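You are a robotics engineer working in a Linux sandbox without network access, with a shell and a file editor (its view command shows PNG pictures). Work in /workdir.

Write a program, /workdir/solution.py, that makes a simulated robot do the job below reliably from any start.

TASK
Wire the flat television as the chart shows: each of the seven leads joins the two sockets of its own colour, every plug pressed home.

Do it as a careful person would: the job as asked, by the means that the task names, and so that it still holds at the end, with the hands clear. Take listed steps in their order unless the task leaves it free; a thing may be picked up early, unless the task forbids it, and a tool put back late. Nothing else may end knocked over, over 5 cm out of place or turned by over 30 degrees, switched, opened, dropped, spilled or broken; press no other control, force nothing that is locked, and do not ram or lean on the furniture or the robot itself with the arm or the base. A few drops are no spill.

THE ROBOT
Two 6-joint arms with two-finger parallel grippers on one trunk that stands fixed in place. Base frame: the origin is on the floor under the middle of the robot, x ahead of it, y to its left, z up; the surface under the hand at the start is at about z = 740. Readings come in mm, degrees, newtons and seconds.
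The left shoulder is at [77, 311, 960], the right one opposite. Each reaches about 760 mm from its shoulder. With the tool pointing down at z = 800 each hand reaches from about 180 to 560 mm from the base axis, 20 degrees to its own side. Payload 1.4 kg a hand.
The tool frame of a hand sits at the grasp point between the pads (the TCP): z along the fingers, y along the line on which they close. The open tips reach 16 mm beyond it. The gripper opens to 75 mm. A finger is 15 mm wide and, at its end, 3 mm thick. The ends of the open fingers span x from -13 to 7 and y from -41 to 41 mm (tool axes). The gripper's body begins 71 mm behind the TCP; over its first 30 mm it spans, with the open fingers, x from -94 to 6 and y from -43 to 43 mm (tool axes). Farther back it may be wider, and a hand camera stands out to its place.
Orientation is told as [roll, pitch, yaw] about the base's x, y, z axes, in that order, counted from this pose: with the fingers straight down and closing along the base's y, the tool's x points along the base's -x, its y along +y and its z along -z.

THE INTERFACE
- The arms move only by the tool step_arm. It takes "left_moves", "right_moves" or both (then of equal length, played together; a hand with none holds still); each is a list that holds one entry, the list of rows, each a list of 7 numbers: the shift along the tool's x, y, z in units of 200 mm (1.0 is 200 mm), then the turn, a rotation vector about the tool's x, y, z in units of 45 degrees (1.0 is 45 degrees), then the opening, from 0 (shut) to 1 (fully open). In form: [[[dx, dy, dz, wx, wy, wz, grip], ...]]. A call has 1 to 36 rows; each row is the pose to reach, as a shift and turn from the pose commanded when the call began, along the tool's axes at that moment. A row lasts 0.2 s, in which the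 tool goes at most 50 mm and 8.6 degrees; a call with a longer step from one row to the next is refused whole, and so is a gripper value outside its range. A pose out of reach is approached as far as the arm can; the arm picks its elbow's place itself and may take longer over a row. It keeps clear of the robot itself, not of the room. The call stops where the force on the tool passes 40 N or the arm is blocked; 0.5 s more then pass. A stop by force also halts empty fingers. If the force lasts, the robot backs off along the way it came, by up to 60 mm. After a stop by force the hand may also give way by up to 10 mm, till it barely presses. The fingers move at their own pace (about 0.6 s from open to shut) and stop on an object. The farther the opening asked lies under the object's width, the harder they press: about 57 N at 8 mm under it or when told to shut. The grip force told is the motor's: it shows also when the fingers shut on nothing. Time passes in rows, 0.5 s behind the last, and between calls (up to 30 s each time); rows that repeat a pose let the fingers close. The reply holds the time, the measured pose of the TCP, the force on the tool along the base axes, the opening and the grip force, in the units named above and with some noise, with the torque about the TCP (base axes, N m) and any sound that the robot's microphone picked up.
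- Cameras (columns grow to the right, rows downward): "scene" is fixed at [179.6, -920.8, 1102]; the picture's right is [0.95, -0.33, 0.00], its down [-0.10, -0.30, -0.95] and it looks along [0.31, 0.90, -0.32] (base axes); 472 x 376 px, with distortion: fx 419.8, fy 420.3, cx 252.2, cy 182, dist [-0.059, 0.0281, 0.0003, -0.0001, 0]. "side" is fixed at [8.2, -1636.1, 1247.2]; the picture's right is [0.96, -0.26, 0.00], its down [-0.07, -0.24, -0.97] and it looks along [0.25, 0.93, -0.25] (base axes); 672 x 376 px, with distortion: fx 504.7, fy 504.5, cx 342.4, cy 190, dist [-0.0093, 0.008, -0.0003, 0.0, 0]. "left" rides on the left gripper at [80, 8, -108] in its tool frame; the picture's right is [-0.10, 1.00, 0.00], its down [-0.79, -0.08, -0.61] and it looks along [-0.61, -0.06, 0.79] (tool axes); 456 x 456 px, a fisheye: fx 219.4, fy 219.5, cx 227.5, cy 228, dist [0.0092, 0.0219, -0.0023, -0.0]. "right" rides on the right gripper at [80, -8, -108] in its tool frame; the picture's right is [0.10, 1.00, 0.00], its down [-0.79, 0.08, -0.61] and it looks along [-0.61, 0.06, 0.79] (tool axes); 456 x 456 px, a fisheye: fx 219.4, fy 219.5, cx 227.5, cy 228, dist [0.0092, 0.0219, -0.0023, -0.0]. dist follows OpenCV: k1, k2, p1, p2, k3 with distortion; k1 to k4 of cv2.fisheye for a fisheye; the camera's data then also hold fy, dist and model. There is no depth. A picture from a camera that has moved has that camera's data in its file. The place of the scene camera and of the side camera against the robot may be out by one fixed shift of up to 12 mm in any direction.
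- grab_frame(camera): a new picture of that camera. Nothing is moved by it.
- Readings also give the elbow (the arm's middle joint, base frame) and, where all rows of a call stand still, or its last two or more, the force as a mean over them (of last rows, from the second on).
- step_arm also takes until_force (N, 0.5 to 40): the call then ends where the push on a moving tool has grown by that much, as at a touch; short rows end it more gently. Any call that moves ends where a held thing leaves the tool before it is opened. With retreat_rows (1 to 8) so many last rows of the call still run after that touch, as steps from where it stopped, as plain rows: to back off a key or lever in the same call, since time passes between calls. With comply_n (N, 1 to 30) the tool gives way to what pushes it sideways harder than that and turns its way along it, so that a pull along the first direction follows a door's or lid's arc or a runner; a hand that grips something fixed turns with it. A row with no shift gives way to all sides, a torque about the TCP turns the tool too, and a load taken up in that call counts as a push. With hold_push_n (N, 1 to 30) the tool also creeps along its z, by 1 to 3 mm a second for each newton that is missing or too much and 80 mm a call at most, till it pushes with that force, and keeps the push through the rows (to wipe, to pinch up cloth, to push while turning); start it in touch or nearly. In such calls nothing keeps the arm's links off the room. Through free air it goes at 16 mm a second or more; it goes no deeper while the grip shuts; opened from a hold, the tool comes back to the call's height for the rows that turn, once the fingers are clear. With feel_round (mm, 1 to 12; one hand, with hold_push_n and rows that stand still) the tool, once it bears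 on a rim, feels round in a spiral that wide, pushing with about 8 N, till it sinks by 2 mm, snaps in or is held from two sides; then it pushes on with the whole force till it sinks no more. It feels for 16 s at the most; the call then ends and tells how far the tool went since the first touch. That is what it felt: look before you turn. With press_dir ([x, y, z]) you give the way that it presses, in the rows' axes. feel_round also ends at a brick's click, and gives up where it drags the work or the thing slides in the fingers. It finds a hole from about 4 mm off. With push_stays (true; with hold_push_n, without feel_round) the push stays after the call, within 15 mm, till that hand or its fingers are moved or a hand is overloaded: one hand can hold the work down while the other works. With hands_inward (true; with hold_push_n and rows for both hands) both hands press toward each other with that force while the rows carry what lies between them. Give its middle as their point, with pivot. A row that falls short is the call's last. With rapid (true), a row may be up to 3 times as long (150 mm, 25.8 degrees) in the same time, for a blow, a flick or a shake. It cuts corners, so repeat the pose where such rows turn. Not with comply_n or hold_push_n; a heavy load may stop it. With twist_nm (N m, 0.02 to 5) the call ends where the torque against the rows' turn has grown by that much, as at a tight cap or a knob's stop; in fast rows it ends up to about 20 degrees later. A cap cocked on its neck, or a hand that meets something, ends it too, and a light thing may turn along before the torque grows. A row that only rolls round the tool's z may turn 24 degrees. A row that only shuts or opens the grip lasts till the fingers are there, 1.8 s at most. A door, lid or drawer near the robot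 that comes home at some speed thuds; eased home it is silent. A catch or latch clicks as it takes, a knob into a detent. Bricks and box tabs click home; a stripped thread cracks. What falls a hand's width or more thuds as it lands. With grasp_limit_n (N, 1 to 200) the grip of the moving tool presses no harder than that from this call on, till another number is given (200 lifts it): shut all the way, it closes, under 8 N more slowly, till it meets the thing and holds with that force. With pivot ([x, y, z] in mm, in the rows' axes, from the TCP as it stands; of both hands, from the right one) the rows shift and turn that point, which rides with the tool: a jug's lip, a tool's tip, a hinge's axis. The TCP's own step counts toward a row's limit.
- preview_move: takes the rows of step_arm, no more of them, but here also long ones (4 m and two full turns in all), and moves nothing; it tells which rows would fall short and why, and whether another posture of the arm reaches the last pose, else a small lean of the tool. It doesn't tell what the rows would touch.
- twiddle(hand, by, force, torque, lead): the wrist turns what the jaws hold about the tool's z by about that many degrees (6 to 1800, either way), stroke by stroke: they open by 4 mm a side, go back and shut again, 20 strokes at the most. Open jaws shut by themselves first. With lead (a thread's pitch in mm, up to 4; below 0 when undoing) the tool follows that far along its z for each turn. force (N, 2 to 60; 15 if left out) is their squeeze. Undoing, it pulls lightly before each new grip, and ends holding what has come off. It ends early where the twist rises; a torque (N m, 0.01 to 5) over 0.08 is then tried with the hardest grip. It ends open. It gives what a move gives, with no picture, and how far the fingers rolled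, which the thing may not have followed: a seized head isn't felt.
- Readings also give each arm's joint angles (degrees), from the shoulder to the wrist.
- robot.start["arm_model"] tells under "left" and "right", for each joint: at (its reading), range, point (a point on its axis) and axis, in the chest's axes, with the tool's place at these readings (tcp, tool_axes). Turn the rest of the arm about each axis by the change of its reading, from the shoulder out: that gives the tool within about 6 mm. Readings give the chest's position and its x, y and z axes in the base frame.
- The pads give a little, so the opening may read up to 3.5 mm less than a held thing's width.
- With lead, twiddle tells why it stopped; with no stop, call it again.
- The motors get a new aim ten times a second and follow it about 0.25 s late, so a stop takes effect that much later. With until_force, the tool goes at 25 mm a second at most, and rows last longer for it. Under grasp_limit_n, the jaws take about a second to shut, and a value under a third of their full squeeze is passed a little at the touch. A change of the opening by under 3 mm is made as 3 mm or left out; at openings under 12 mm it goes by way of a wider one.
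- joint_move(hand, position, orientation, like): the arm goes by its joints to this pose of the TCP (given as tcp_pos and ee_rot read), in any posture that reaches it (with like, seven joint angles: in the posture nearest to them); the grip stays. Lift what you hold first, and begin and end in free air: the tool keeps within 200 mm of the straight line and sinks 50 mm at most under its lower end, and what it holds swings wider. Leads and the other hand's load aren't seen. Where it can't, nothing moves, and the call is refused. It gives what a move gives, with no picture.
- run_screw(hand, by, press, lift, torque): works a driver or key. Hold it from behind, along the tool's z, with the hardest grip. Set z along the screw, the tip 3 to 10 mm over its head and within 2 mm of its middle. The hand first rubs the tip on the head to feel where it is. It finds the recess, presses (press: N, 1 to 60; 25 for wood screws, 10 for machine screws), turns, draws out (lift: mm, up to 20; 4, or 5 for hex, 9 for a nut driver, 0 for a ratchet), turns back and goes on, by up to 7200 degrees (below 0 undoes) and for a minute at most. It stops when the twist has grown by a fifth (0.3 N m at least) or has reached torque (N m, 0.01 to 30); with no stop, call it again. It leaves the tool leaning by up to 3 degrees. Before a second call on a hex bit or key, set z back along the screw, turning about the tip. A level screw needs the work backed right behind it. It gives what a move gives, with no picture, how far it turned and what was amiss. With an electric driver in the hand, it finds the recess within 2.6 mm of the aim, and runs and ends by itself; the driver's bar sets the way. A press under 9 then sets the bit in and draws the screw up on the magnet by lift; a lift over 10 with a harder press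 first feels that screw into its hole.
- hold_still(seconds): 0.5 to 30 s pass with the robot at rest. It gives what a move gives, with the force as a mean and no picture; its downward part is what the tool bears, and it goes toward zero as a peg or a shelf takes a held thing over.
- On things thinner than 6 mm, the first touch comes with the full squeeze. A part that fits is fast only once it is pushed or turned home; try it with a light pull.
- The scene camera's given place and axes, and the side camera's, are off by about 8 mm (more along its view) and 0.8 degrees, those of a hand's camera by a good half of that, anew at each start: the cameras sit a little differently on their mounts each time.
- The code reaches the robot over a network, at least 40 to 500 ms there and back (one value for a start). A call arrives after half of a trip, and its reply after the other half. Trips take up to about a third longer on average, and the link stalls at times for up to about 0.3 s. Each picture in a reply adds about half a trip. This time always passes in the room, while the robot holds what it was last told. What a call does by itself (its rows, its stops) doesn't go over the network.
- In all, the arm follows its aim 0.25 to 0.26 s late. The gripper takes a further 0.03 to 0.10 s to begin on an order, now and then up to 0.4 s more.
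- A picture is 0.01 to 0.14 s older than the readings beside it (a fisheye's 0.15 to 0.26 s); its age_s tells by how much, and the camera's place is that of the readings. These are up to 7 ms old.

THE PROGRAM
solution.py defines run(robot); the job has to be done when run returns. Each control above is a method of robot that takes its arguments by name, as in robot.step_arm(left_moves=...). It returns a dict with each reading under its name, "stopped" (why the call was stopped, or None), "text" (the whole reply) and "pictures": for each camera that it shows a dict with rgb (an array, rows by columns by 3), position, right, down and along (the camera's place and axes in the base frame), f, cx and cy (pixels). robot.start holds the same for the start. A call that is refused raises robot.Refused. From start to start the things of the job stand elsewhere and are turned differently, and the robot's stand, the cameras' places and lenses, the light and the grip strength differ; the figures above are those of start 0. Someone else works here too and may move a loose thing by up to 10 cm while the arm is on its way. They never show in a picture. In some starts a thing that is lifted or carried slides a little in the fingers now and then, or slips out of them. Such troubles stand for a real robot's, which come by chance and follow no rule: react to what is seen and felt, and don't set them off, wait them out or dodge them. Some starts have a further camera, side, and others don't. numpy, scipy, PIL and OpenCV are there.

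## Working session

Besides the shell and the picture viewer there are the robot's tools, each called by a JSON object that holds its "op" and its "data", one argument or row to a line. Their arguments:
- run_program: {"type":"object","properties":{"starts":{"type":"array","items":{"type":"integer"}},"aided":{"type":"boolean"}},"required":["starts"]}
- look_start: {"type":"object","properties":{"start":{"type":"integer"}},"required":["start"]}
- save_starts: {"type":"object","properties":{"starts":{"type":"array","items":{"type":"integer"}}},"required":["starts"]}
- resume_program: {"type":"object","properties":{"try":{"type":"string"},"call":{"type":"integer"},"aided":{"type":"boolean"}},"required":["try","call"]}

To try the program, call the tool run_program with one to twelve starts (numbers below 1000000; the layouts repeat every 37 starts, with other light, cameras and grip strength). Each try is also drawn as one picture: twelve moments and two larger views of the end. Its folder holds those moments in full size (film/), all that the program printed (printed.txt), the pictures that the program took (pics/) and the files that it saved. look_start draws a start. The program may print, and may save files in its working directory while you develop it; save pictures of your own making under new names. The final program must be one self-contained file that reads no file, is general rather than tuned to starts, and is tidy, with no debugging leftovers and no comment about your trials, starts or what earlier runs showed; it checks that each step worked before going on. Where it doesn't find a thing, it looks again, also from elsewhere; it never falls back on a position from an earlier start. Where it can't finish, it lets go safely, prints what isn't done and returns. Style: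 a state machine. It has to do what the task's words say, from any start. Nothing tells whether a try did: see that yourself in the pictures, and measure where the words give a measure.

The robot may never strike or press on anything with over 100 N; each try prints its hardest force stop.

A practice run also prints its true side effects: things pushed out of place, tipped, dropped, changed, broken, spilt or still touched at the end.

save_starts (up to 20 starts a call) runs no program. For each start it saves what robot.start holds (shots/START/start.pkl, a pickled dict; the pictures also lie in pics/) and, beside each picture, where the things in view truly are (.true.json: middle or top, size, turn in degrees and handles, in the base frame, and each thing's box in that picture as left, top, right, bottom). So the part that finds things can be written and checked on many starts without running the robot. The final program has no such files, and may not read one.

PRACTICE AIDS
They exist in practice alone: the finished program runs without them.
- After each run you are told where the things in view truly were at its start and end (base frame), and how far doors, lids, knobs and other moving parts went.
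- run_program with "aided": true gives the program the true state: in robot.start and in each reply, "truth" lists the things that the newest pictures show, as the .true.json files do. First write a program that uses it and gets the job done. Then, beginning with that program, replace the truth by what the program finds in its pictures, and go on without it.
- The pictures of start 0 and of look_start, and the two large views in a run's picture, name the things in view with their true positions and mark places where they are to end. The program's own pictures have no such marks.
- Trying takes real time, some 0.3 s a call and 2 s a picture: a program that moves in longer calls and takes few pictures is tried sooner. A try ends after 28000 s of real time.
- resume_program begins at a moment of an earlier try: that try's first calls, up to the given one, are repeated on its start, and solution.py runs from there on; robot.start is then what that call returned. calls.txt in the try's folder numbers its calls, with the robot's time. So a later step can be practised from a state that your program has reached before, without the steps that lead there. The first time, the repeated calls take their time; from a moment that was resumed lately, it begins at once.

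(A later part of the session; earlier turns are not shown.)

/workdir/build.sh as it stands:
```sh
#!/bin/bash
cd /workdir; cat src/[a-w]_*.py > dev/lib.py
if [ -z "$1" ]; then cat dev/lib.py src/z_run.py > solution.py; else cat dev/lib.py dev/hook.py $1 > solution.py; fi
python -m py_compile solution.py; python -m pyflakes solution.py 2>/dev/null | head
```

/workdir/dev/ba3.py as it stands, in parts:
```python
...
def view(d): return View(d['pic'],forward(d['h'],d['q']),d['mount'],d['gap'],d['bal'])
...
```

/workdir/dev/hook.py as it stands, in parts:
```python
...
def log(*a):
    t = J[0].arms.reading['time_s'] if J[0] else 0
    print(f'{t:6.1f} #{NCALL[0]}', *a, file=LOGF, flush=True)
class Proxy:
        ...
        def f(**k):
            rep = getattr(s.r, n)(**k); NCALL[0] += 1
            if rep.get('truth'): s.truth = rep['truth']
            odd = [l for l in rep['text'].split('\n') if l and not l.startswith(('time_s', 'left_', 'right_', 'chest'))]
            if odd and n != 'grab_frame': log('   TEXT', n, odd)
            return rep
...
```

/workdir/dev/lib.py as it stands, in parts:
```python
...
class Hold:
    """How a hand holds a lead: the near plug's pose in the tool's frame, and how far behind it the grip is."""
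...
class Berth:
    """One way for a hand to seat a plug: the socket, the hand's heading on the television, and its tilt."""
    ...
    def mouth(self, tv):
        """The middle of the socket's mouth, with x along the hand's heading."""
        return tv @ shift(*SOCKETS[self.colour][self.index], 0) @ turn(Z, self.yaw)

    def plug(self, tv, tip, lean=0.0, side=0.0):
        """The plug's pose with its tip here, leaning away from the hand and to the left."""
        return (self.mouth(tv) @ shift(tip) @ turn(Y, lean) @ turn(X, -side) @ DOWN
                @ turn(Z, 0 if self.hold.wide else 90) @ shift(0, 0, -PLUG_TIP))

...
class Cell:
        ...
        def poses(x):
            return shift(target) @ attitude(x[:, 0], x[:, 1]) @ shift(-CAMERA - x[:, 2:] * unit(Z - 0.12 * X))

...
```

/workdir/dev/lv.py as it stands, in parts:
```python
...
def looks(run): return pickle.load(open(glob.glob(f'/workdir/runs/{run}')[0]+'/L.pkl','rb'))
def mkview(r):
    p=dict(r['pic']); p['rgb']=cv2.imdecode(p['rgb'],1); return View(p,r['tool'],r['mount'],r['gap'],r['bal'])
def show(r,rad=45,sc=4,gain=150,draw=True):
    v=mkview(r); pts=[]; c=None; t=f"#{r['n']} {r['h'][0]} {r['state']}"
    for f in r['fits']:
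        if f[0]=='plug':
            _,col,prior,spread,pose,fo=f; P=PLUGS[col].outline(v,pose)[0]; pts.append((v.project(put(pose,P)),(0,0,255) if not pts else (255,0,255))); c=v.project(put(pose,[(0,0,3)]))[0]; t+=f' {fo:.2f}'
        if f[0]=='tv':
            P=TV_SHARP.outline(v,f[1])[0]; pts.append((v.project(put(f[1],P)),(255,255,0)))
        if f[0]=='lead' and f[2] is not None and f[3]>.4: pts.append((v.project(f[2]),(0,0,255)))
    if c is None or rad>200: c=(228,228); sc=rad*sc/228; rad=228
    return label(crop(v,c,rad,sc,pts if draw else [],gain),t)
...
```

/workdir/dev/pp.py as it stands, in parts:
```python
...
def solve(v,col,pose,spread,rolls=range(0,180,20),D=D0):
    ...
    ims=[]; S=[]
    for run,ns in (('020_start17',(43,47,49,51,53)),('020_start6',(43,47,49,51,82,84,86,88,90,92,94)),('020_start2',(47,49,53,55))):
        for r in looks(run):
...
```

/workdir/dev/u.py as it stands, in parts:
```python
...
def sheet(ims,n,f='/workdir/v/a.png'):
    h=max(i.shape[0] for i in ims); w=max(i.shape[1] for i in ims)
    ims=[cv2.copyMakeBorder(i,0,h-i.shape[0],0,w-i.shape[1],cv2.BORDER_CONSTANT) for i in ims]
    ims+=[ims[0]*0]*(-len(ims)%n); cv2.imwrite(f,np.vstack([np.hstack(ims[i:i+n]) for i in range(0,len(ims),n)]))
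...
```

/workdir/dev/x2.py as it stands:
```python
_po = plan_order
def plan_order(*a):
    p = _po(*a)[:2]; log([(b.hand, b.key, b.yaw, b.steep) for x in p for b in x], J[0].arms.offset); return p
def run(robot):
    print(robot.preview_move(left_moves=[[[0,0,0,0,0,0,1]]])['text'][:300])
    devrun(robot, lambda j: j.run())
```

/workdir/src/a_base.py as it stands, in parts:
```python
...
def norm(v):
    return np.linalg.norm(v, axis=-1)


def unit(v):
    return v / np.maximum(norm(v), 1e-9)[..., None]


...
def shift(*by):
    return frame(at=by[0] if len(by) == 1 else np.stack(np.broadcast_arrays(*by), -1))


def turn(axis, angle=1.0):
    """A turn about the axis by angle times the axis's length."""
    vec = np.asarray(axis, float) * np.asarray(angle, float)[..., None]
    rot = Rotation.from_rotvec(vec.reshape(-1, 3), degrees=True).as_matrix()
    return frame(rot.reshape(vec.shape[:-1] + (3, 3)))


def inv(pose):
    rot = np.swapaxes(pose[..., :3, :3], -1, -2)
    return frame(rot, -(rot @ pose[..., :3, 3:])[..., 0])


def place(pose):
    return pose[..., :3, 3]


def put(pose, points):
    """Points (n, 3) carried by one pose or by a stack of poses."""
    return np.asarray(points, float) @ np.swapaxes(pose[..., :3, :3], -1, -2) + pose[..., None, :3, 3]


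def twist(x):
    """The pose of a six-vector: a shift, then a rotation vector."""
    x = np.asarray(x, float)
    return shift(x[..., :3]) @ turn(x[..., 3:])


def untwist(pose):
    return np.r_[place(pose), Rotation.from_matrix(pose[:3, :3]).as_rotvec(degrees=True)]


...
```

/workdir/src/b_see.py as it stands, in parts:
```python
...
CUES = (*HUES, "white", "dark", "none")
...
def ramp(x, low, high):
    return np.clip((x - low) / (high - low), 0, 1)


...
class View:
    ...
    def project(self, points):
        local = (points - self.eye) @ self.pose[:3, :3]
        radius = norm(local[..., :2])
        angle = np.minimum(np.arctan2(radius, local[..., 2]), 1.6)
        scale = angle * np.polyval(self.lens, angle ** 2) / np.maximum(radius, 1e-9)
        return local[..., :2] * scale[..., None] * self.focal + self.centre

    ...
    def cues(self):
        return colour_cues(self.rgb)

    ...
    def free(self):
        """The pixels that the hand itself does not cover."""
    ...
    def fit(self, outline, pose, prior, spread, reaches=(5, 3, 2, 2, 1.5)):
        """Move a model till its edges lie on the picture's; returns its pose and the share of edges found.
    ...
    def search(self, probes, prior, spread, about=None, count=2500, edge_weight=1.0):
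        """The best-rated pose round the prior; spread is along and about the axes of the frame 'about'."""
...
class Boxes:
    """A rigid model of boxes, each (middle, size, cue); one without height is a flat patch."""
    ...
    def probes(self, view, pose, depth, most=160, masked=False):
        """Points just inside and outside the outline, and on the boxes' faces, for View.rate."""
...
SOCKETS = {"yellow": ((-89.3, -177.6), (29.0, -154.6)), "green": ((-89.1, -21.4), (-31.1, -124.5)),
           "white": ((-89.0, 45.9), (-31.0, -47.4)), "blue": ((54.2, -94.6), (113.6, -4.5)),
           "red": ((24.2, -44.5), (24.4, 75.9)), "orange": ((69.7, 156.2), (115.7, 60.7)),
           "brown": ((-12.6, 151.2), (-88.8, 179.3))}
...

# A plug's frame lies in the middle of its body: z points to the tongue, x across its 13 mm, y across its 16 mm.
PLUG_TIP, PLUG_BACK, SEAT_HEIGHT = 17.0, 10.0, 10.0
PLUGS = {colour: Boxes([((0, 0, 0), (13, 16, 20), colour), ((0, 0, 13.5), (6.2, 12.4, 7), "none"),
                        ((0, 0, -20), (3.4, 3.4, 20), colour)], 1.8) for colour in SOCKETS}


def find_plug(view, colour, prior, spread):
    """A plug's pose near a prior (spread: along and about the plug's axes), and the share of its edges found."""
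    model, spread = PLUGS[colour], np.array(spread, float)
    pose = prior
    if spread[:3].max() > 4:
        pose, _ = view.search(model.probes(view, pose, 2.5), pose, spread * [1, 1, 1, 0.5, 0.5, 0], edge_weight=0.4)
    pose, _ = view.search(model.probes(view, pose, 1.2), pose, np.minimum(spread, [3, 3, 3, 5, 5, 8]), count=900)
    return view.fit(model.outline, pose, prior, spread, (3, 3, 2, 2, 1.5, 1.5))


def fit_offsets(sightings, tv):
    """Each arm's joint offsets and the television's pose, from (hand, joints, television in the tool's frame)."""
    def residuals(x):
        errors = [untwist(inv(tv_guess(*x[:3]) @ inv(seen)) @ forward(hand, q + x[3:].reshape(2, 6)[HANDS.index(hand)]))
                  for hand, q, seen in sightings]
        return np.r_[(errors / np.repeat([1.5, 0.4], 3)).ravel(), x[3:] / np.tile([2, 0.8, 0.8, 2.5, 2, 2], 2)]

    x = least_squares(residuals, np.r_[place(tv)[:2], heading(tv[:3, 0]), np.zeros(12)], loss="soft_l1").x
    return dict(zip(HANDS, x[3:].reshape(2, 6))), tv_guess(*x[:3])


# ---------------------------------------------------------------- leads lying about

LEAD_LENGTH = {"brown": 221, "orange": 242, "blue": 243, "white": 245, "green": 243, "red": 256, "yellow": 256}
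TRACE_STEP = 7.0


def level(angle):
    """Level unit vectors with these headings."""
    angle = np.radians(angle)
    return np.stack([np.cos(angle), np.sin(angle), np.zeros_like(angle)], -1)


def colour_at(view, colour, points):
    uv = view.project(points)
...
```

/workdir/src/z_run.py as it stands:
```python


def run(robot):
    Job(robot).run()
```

```bash
cd /workdir; python - <<'E'
s=open('src/b_see.py').read()
a=s.index("\n\n\n\n# A plug's frame"); b=s.index("def fit_offsets")
new='''


# A plug's frame lies in the middle of its body: z points to the tongue, x across its 13 mm, y across its 16 mm.
PLUG_TIP, PLUG_BACK, SEAT_HEIGHT = 17.0, 10.0, 10.0
PLUG_BOXES = (((0, 0, 13.5), (6.1, 12.1, 7.1)), ((0, 0, 0), (12.9, 16, 20)))
PLUG_RODS = ((2.85, -10, -14.4), (1.6, -14.4, -24))
PLUGS = {colour: Boxes([(*PLUG_BOXES[0], "none"), (*PLUG_BOXES[1], colour)], 1.8) for colour in SOCKETS}
OPPONENT = unit(np.array([(1, 1, 1), (1, -1, 0), (1, 1, -2.0)]))


def plug_faces(eye):
    """The corners of the eight faces that a plug turns to an eye: tongue, body, then boot and cable."""
    faces, square, across = [], np.array([(1, 1), (1, -1), (-1, -1), (-1, 1)]), unit(np.cross(Z, eye))
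    for middle, size in PLUG_BOXES:
        for axis, side in enumerate(np.where(eye > middle, 1, -1)):
            faces.append(middle + np.roll(np.c_[np.full(4, side), square * [1, side]], axis, 1) * size / 2)
    for radius, near, far in PLUG_RODS:
        faces.append(np.outer([near, far, far, near], Z) + np.outer(square[:, 0] * radius, across))
    return np.vstack(faces)


class PlugPatch:
    """The part of a picture round a plug, to be matched by a drawing of that plug."""

    def __init__(self, view, colour, pose):
        uv = view.project(put(pose, [(x, y, z) for x in (-9, 9) for y in (-9, 9) for z in (-21, 18)]))
        limit = np.array(view.rgb.shape[1::-1])
        self.corner = np.clip(uv.min(0) - 9, 0, limit - 20).astype(int)
        end = np.clip(uv.max(0) + 9, self.corner + 20, np.minimum(limit, self.corner + 120)).astype(int)
        box = np.s_[self.corner[1]:end[1], self.corner[0]:end[0]]
        self.view, self.shape = view, view.rgb[box].shape[:2]
        self.image = view.rgb[box].reshape(-1, 3) @ OPPONENT.T
        self.free = cv2.erode(view.free[box], np.ones((3, 3))).ravel()
        self.cue = view.cues[box][..., CUES.index(colour)].ravel()
        self.pixels = np.indices(self.shape)[::-1].reshape(2, -1).astype(np.float32)

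    def blur(self, flat, width=1.05):
        image = np.ascontiguousarray(flat.reshape(*self.shape, -1), np.float32)
        return cv2.GaussianBlur(image, (0, 0), width).reshape(len(flat), -1)

    def draw(self, poses):
        """For each pose and face, the share of each pixel that the face covers."""
        eye = put(inv(poses[0]), [self.view.eye])[0]
        corners = self.view.project(put(poses, plug_faces(eye))).reshape(-1, 8, 4, 2) - self.corner
        normal = (unit(np.roll(corners, -1, -2) - corners)[..., ::-1] * [-1, 1]).astype(np.float32)
        inside = np.clip(normal @ self.pixels - (normal * corners).sum(-1, keepdims=True).astype(np.float32), -0.5, 0.5)
        cover, rest = np.maximum(inside[:, :, :2] + inside[:, :, 2:], 0).prod(2), 1
        for part in np.argsort([10 - eye[2], 0, eye[2] + 10]):
            cover[:, 3 * part:3 * part + 3] *= rest
            rest = rest - cover[:, 3 * part:3 * part + 3].sum(1, keepdims=True)
        return cover

    def improve(self, pose, prior, spread):
        """One step towards the pose whose drawing matches best; returns it and the mismatch before the step."""
        nudge = np.array([0.2, 0.2, 0.2, 1, 1, 1])
        covers = self.draw(pose @ twist(np.vstack([np.zeros(6), np.diag(nudge)])))
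        faces = self.blur(covers[0].T)
        through = 1 - faces.sum(1, keepdims=True)

        # What lies behind the plug is guessed from the pixels round it, and trusted as far as these are alike.
        sums = ramp(through, 0.96, 1) * np.c_[self.image, self.image ** 2, np.ones(len(faces))]
        sums = self.blur(sums, 2) + 0.01 * self.blur(sums, 6) + 1e-4 * sums.mean(0) + 1e-9
        behind, squares = np.split(sums[:, :6] / sums[:, 6:], 2, 1)
        base = np.average(self.image, 0, faces[:, 3:6].sum(1) ** 4 * self.free * (0.05 + self.cue) + 1e-6)
        noise = np.square((0.03 + 0.05 * norm(base)) * np.array([1, 0.6, 0.6]))
        variance = noise + 3 * through ** 2 * np.maximum(squares - behind ** 2, 0)

        # Each face has one shade of the body's colour, or of grey.
        wanted, weight = self.image - through * behind, self.free[:, None] / variance
        shades = tints = np.array([base[0] * X] * 3 + [base] * 5) + 1e-3 * X
        ridge = np.array([0.5, 10, 10]) / noise
        for _ in range(3):
            weighted = faces.T * weight.T[:, None]
            normal = weighted @ faces + ridge[:, None, None] * np.eye(8)
            usual = np.c_[tints[:, 0], tints[:, 1:] * np.maximum(shades[:, :1] / tints[:, :1], 0.1)]
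            shades = np.linalg.solve(normal, weighted @ wanted.T[..., None] + (ridge * usual).T[..., None])[..., 0].T
            residual = wanted - faces @ shades
            misfit = (residual ** 2 / variance).sum(1) / 4
            weight = (self.free / (1 + misfit))[:, None] / variance

        change = (covers[1:] - covers[0]) / nudge[:, None, None].astype(np.float32)
        slope = self.blur((np.c_[shades, np.ones(8)].T.astype(np.float32) @ change).T).reshape(-1, 4, 6)
        slope = np.swapaxes(slope[:, :3] - slope[:, 3:] * behind[..., None], 0, 1)
        slope = slope - faces @ np.linalg.solve(normal, weighted @ slope)
        pull = np.swapaxes(slope * weight.T[..., None], 1, 2) / 2
        away, stiffness = untwist(inv(prior) @ pose), 1 / np.square(spread)
        step = np.linalg.solve((pull @ slope).sum(0) + np.diag(stiffness),
                               1.5 * (pull @ residual.T[..., None]).sum(0)[:, 0] - stiffness * away)
        mismatch = (self.free @ (np.log1p(misfit) + np.log(variance / noise).sum(1) / 8)
                    + (ridge * np.square(shades - usual)).sum() / 4 + 2 * np.square(away) @ stiffness)
        return pose @ twist(step), mismatch


def find_plug(view, colour, prior, spread):
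    """A plug's pose near a prior (spread: along and about the plug's axes), and the share of its edges found."""
    model, spread, pose = PLUGS[colour], np.array(spread, float), prior
    if spread[:3].max() > 3:
        pose, _ = view.search(model.probes(view, pose, 2.5), pose, spread * [1, 1, 1, 0.5, 0.5, 0], edge_weight=0.4)
    patch, guesses = PlugPatch(view, colour, pose), [pose]
    depths = (-8, 0, 8, 16) if spread[:3].max() > 8 else (-4, 0, 4)
    for roll in np.arange(-90, 90, 18.0):
        for depth in depths if abs(roll) < 2.5 * spread[5] else ():
            start = shift(depth * unit(place(pose) - view.eye)) @ pose @ turn(Z, roll)
            guess, _ = view.fit(model.outline, start, prior @ turn(Z, roll), np.minimum(spread, 12), (4, 3, 2, 1.5))
            if all(norm(untwist(inv(other) @ guess) / np.repeat([1.5, 5], 3)) > 1 for other in guesses):
                guesses.append(guess)
    for keep, steps in ((4, 1), (2, 3), (1, 3), (1, 4)):
        ranked = []
        for guess in guesses:
            for _ in range(steps):
                guess, mismatch = patch.improve(guess, prior, spread)
            ranked.append((mismatch, guess))
        guesses = [guess for _, guess in sorted(ranked, key=lambda entry: entry[0])[:keep]]
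    return guesses[0], view.fit(model.outline, guesses[0], guesses[0], np.full(6, 0.05), (1.5,))[1]


'''
open('src/b_see.py','w').write(s[:a]+new+s[b:])
E
./build.sh dev/x2.py
sed -i 's/P=PLUGS\[col\].outline(v,pose)\[0\]/P=PLUGS[col].outline(v,pose)[0]/' dev/lv.py
cat > dev/t.py <<'E'
from lv import *
ims=[]
for run,ns in (('020_start17',(43,47,51,53)),('020_start6',(43,47,51,82,84,86,88,90,92,94)),('020_start2',(47,49,53,55))):
    for r in looks(run):
        if r['n'] in ns:
            v=mkview(r); f=[f for f in r['fits'] if f[0]=='plug'][0]; t=time.time(); p,fo=find_plug(v,f[1],f[4],(12,12,8,8,8,60))
            print(run,r['n'],round(fo,2),untwist(inv(f[4])@p),place(inv(v.tool)@p),round(time.time()-t,2))
L=looks('020_start6'); B=Berth('right','green',0,90,51)
for r in L:
    if 53<=r['n']<=78:
        v=mkview(r); f=[f for f in r['fits'] if f[0]=='plug'][0]; t=time.time(); p,fo=find_plug(v,f[1],f[2],(.5,3,3,4,.7,.7)); tv=[f[1] for f in r['fits'] if f[0]=='tv']
        print(r['n'],round(fo,2),place(inv(v.tool)@p),round(Hold(inv(v.tool)@p).tilt,1),put(inv(B.mouth(tv[0]))@p,[(0,0,17)]) if tv else '',round(time.time()-t,2))
        r['fits']=[('plug',f[1],0,0,p,fo)]; ims.append(show(r,36,4.5,220))
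sheet(ims,5)
E
python dev/t.py
```

```text
020_start17 43 0.47 [  3.38  28.02  -6.1  -20.96  17.98  36.49] [54.78  3.14 44.4 ] 0.62
020_start17 47 0.79 [ 2.51 25.04  8.39 -2.7  -0.67 24.73] [15.05 -3.46 90.59] 0.57
020_start17 51 0.96 [ 2.86 23.9   5.18 -1.37 -0.26 12.87] [-6.64  4.14 36.88] 0.49
020_start17 53 0.94 [-3.06 26.39  5.26 -2.89  0.41 24.  ] [-9.95  2.32 38.36] 0.49
020_start6 43 0.94 [  0.97   6.1   -3.56 -20.22   0.18 -15.77] [45.87  4.32 25.19] 0.61
020_start6 47 0.77 [ 6.05 14.11  4.78 -3.42  0.95 24.54] [ 6.34  7.86 87.19] 0.57
020_start6 51 0.88 [-0.14  9.89  1.37 -5.   -1.43 18.83] [-2.68  0.32 24.04] 0.51
020_start6 82 0.66 [ -2.95   5.61  -0.92  -2.12  -6.62 -86.2 ] [46.98 -8.44 17.26] 0.74
020_start6 84 0.94 [  1.43   5.54   2.81  -0.3    7.52 -99.13] [-13.94   9.75  93.71] 0.5
020_start6 86 0.65 [  1.86   4.69   2.09   2.98   9.96 -74.81] [-18.32   0.53  55.89] 0.47
020_start6 88 0.64 [  1.67   1.75   1.6    8.92   6.61 -18.9 ] [-15.98  -0.68  29.3 ] 0.54
020_start6 90 0.9 [  1.85  -0.44   1.13   2.09  12.9  -94.49] [-12.96   0.78  28.78] 0.54
020_start6 92 0.72 [ 2.19 -0.05  1.1  14.1  -2.87 83.76] [-14.56  -0.73  28.52] 0.5
020_start6 94 0.81 [ 1.89 -1.88  0.54 12.26 -2.1  85.74] [-12.55   0.02  27.09] 0.52
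020_start2 47 0.88 [-2.02  5.53  0.27  3.38 -0.56 32.33] [ 58.09 -12.42  60.37] 0.55
020_start2 49 0.78 [-0.75  8.93 -0.3   1.7  -3.32 25.08] [60.51 -1.87 57.09] 0.56
020_start2 53 0.83 [-1.14 10.83 -2.91  1.51 -3.56 24.83] [55.81 -4.22 36.02] 0.57
020_start2 55 0.8 [-0.3  11.1  -3.07  1.71 -1.13 24.85] [54.29 -6.08 37.43] 0.6
53 0.59 [-9.1   1.62 35.24] 34.4  0.09
55 0.57 [ 1.88  0.07 18.84] 61.5 [[-1.68 -0.05 28.18]] 0.09
57 0.65 [-1.48  0.59 22.75] 51.9 [[7.02 3.66 4.14]] 0.09
59 0.59 [-3.09  0.98 25.75] 51.7 [[ 7.28  0.54 -0.86]] 0.1
65 0.62 [-1.2   0.56 22.02] 52.8 [[ 3.12  0.45 -1.91]] 0.09
68 0.46 [-1.54  0.62 22.53] 52.5 [[ 3.66  0.41 -1.88]] 0.08
70 0.65 [-1.53  0.66 23.35] 54.0 [[4.09 0.89 5.58]] 0.08
72 0.54 [-2.72  0.92 25.19] 53.2 [[ 6.46  0.2  -0.81]] 0.08
78 0.69 [-3.73  0.95 26.1 ] 48.4 [[15.06 24.61 -9.78]] 0.11
```

View /workdir/v/a.png

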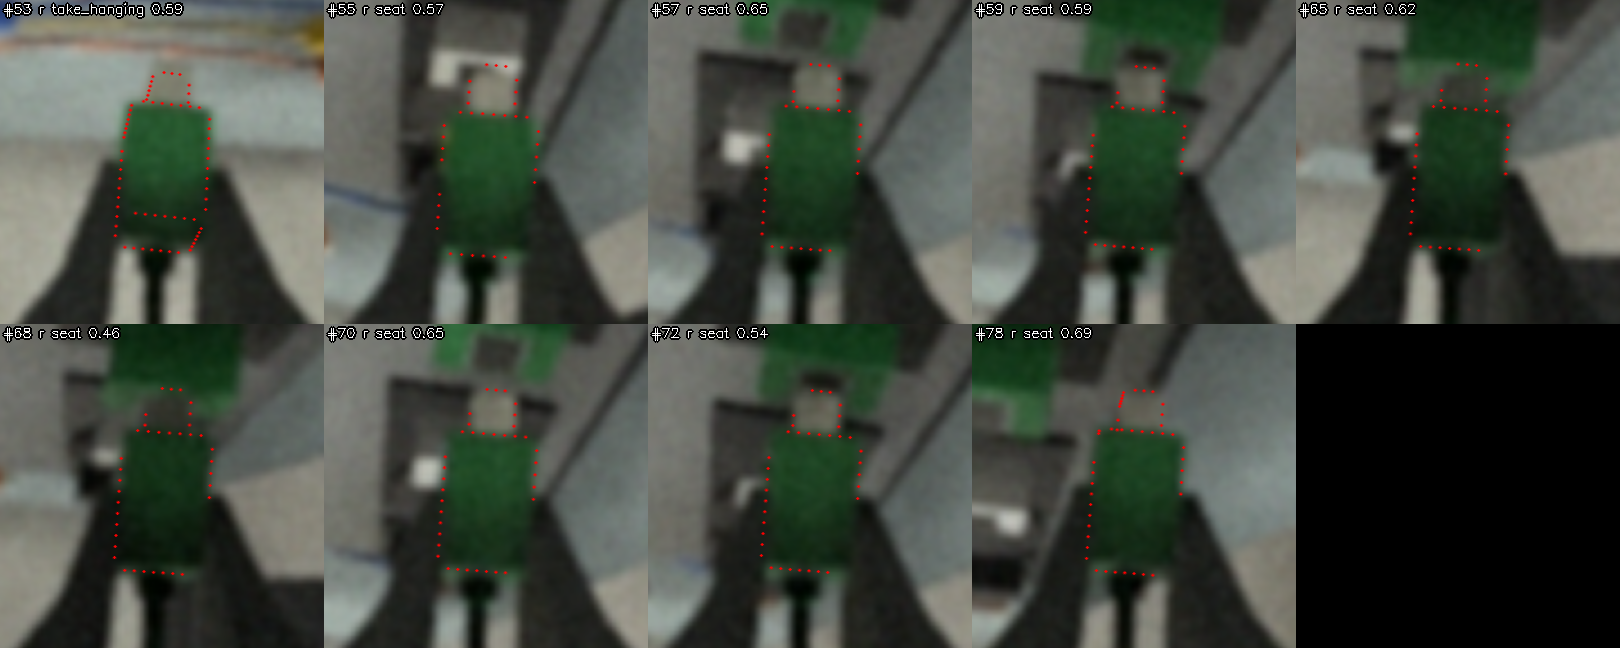

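```bash
cd /workdir; grep -l feel_round runs/*/solution.py | tr '\n' ' '; echo; for r in $(grep -l feel_round runs/*/solution.py | head -12); do d=$(dirname $r); echo "== $d"; grep -h -i -E "felt|feel|snap" $d/printed.txt $d/log.txt 2>/dev/null | cut -c1-220 | head -5; done | head -70; ls runs | tr '\n' ' '
```

```text
runs/008_start2/solution.py 
== runs/008_start2
002_start0 003_start0 004_start0 005_start2 006_start2 007_start0 007_start2 007_start5 007_start9 008_start2 009_start2 010_start2 011_start2 011_start5 012_start2 013_start2 014_start2 015_start2 016_start2 017_start2 018_start2 019_start0 019_start12 019_start15 019_start17 019_start18 019_start3 020_start17 020_start2 020_start6 
```

```bash
cd /workdir; python - <<'E'
s=open('src/b_see.py').read()
s=s.replace('''        self.pixels = np.indices(self.shape)[::-1].reshape(2, -1).astype(np.float32)
''','''        self.pixels = np.indices(self.shape)[::-1].reshape(2, -1).astype(np.float32)
        middle, front = view.project(put(pose, [0 * Z, PLUG_BACK * Z])) - self.corner
        along = np.clip((self.pixels.T - middle) @ unit(front - middle) / (norm(front - middle) + 3), -1.2, 1.2)
        self.shading = np.c_[along, along ** 2 - 0.3]
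''')
a=s.index("        # Each face has one shade"); b=s.index("        slope = np.swapaxes(slope[:, :3]")
s=s[:a]+'''        # Each face has one shade of the body's colour, or of grey; the light may fade along the plug.
        wanted, weight = self.image - through * behind, self.free[:, None] / variance
        shades = tints = np.array([base[0] * X] * 3 + [base] * 5) + 1e-3 * X
        ridge, light = np.array([0.5, 10, 10]) / noise, np.ones((len(faces), 1))
        for _ in range(3):
            lit = faces * light
            weighted = lit.T * weight.T[:, None]
            normal = weighted @ lit + ridge[:, None, None] * np.eye(8)
            usual = np.c_[tints[:, 0], tints[:, 1:] * np.maximum(shades[:, :1] / tints[:, :1], 0.1)]
            shades = np.linalg.solve(normal, weighted @ wanted.T[..., None] + (ridge * usual).T[..., None])[..., 0].T
            plain = faces @ shades
            trust = weight * plain * (1 - through) ** 8
            fade = np.linalg.solve(self.shading.T * (trust * plain).sum(1) @ self.shading + 2000 * np.eye(2),
                                   self.shading.T @ (trust * (wanted - plain)).sum(1))
            light = 1 + self.shading @ fade[:, None]
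            residual = wanted - light * plain
            misfit = (residual ** 2 / variance).sum(1) / 4
            weight = (self.free / (1 + misfit))[:, None] / variance

        change = (covers[1:] - covers[0]) / nudge[:, None, None].astype(np.float32)
        slope = self.blur((np.c_[shades, np.ones(8)].T.astype(np.float32) @ change).T).reshape(-1, 4, 6)
'''+s[b:]
s=s.replace("np.swapaxes(slope[:, :3] - slope[:, 3:] * behind[..., None], 0, 1)","np.swapaxes(slope[:, :3] * light[..., None] - slope[:, 3:] * behind[..., None], 0, 1)").replace("slope = slope - faces @ np.linalg.solve(normal","slope = slope - lit @ np.linalg.solve(normal")
open('src/b_see.py','w').write(s)
E
./build.sh dev/x2.py; python dev/t.py
```

```text
020_start17 43 0.46 [  3.39  28.18  -6.12 -21.25  18.14  36.64] [54.76  3.14 44.56] 0.63
020_start17 47 0.79 [ 2.51 25.08  8.41 -2.66 -0.68 24.77] [15.04 -3.46 90.63] 0.61
020_start17 51 0.96 [ 2.87 23.95  5.2  -1.46 -0.25 12.83] [-6.66  4.14 36.93] 0.53
020_start17 53 0.94 [-3.07 26.4   5.26 -2.9   0.41 23.99] [-9.95  2.32 38.37] 0.52
020_start6 43 0.94 [  0.97   6.01  -3.55 -20.17   0.18 -15.75] [45.88  4.33 25.11] 0.62
020_start6 47 0.77 [ 6.01 14.02  4.75 -3.38  0.92 24.4 ] [ 6.38  7.85 87.1 ] 0.61
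020_start6 51 0.87 [-0.2   9.44  1.34 -4.65 -1.6  18.4 ] [-2.42  0.28 23.67] 0.54
020_start6 82 0.66 [ -2.88   5.46  -0.9   -2.    -6.2  -85.94] [47.   -8.41 17.09] 0.81
020_start6 84 0.94 [  1.42   5.19   2.68  -0.18   7.56 -98.71] [-13.79   9.7   93.37] 0.52
020_start6 86 0.65 [  1.86   4.59   2.05   3.16  10.09 -74.86] [-18.27   0.52  55.79] 0.46
020_start6 88 0.61 [  1.65   1.82   1.61   8.76   6.51 -18.77] [-16.02  -0.7   29.36] 0.53
020_start6 90 0.88 [  1.84  -0.52   1.1    1.79  12.5  -94.39] [-12.92   0.77  28.71] 0.55
020_start6 92 0.65 [ 2.16 -1.25  0.89 12.67 -1.53 84.58] [-13.92  -0.8   27.49] 0.54
020_start6 94 0.81 [ 1.96 -0.83  0.74 13.83 -3.22 84.28] [-13.1    0.16  28.01] 0.56
020_start2 47 0.88 [-1.98  5.38  0.26  3.31 -0.55 32.25] [ 58.08 -12.42  60.22] 0.57
020_start2 49 0.78 [-0.76  8.78 -0.3   1.8  -3.36 24.99] [60.5  -1.88 56.93] 0.58
020_start2 53 0.83 [-1.15 10.63 -2.9   1.62 -3.6  24.69] [55.82 -4.22 35.82] 0.6
020_start2 55 0.8 [-0.3  10.83 -3.05  1.77 -1.17 24.65] [54.31 -6.08 37.16] 0.63
53 0.7 [-4.74  0.97 28.21] 46.7  0.1
55 0.58 [ 0.05  0.29 20.79] 55.2 [[ 2.76  0.27 27.41]] 0.09
57 0.68 [-1.02  0.52 21.92] 51.6 [[6.22 3.61 4.43]] 0.09
59 0.63 [-2.25  0.82 24.04] 51.4 [[ 5.57  0.42 -0.2 ]] 0.09
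65 0.73 [-1.21  0.55 21.89] 51.3 [[ 3.47  0.47 -1.81]] 0.09
68 0.57 [-1.52  0.62 22.42] 51.5 [[ 3.88  0.42 -1.83]] 0.09
70 0.57 [-1.03  0.55 22.06] 52.1 [[3.41 0.84 6.09]] 0.1
72 0.51 [-1.85  0.74 23.23] 51.8 [[ 4.9   0.08 -0.02]] 0.1
78 0.68 [-2.45  0.77 24.3 ] 51.4 [[12.04 24.18 -9.27]] 0.14
```

```bash
cd /workdir; grep -n -B12 -A12 feel_round runs/008_start2/solution.py | tail -60 | cut -c1-200; cut -c1-200 runs/008_start2/printed.txt | tail -30; python - <<'E'
import sys; sys.path.insert(0,'dev')
from lv import *
L=looks('020_start6')
for r in L:
  if r['n'] in (8,59): print([t for t in r['truth'] if 'plug' not in t['name'] and 'lead' not in t['name']])
E
```

```text
112-    def setgrip(s,h,g,**kw): return s.play(h,[fk(h,s.qc[h])],g,tag='grip',**kw)
113-    def plug(s,col,near):
114-        c=[t for t in s.truth if t['name']==col+' plug']
115-        return min(c,key=lambda t:np.linalg.norm(np.array(t['centre'])-near))
116-def run(robot):
117-    b=Bot(robot); h='right'; b.grip[h]=0
118-    S=np.array([437,-29.8,779.5]); beta=55.5; ax=np.array([np.sin(np.radians(beta)),0,np.cos(np.radians(beta))])
119-    def tip():
120-        t=b.plug('red',b.pose(h)[0]); x=np.array(t['centre'])+13.5*b.pose(h)[1]@ax
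121-        print('   tip',x-S,t['yaw'],t['tilt']); return x
122-    tip()
123-    d=b.pose(h)[1].T@[0,0,-1]
124:    b.play(h,[fk(h,b.qc[h])]*3,hold_push_n=20,feel_round=6,press_dir=[float(x) for x in d]); tip()
125-    b.pic(h,'left')
126-    b.setgrip(h,.4); tip()
127-    p,R=b.pose(h); b.move(h,p-R[:,2]*40,R); tip(); b.pic(h,'left')
   tip [-6.3 -0.6  4.1] 1.0 6
 t 64.3 r [428.5, -39.5, 803.7] [-10.3, -57.0, 101.1] F [3.8, 1.1, 8.9] gap 12.0 57.8  ['the right tool went since the first touch: [-1.9, -2.4, -1.4]']
   tip [-3.7  1.3  0.1] 3.0 6
grip t 66.5 r [421.9, -46.0, 794.1] [-7.6, -55.4, 98.2] F [0.8, -0.2, 5.9] gap 30.0 0.2  
   tip [-26.    8.9 -17. ] 67.0 79
move [421.3 -79.1 816.6] [ -7.6 -55.4  98.2] t 67.9 r [402.0, -93.0, 789.9] [2.2, -50.8, 88.5] F [3.7, 0.9, -1.5] gap 30.0 0.1  
   tip [-31.3   8.7 -17. ] 82.0 80
[]
[]
```

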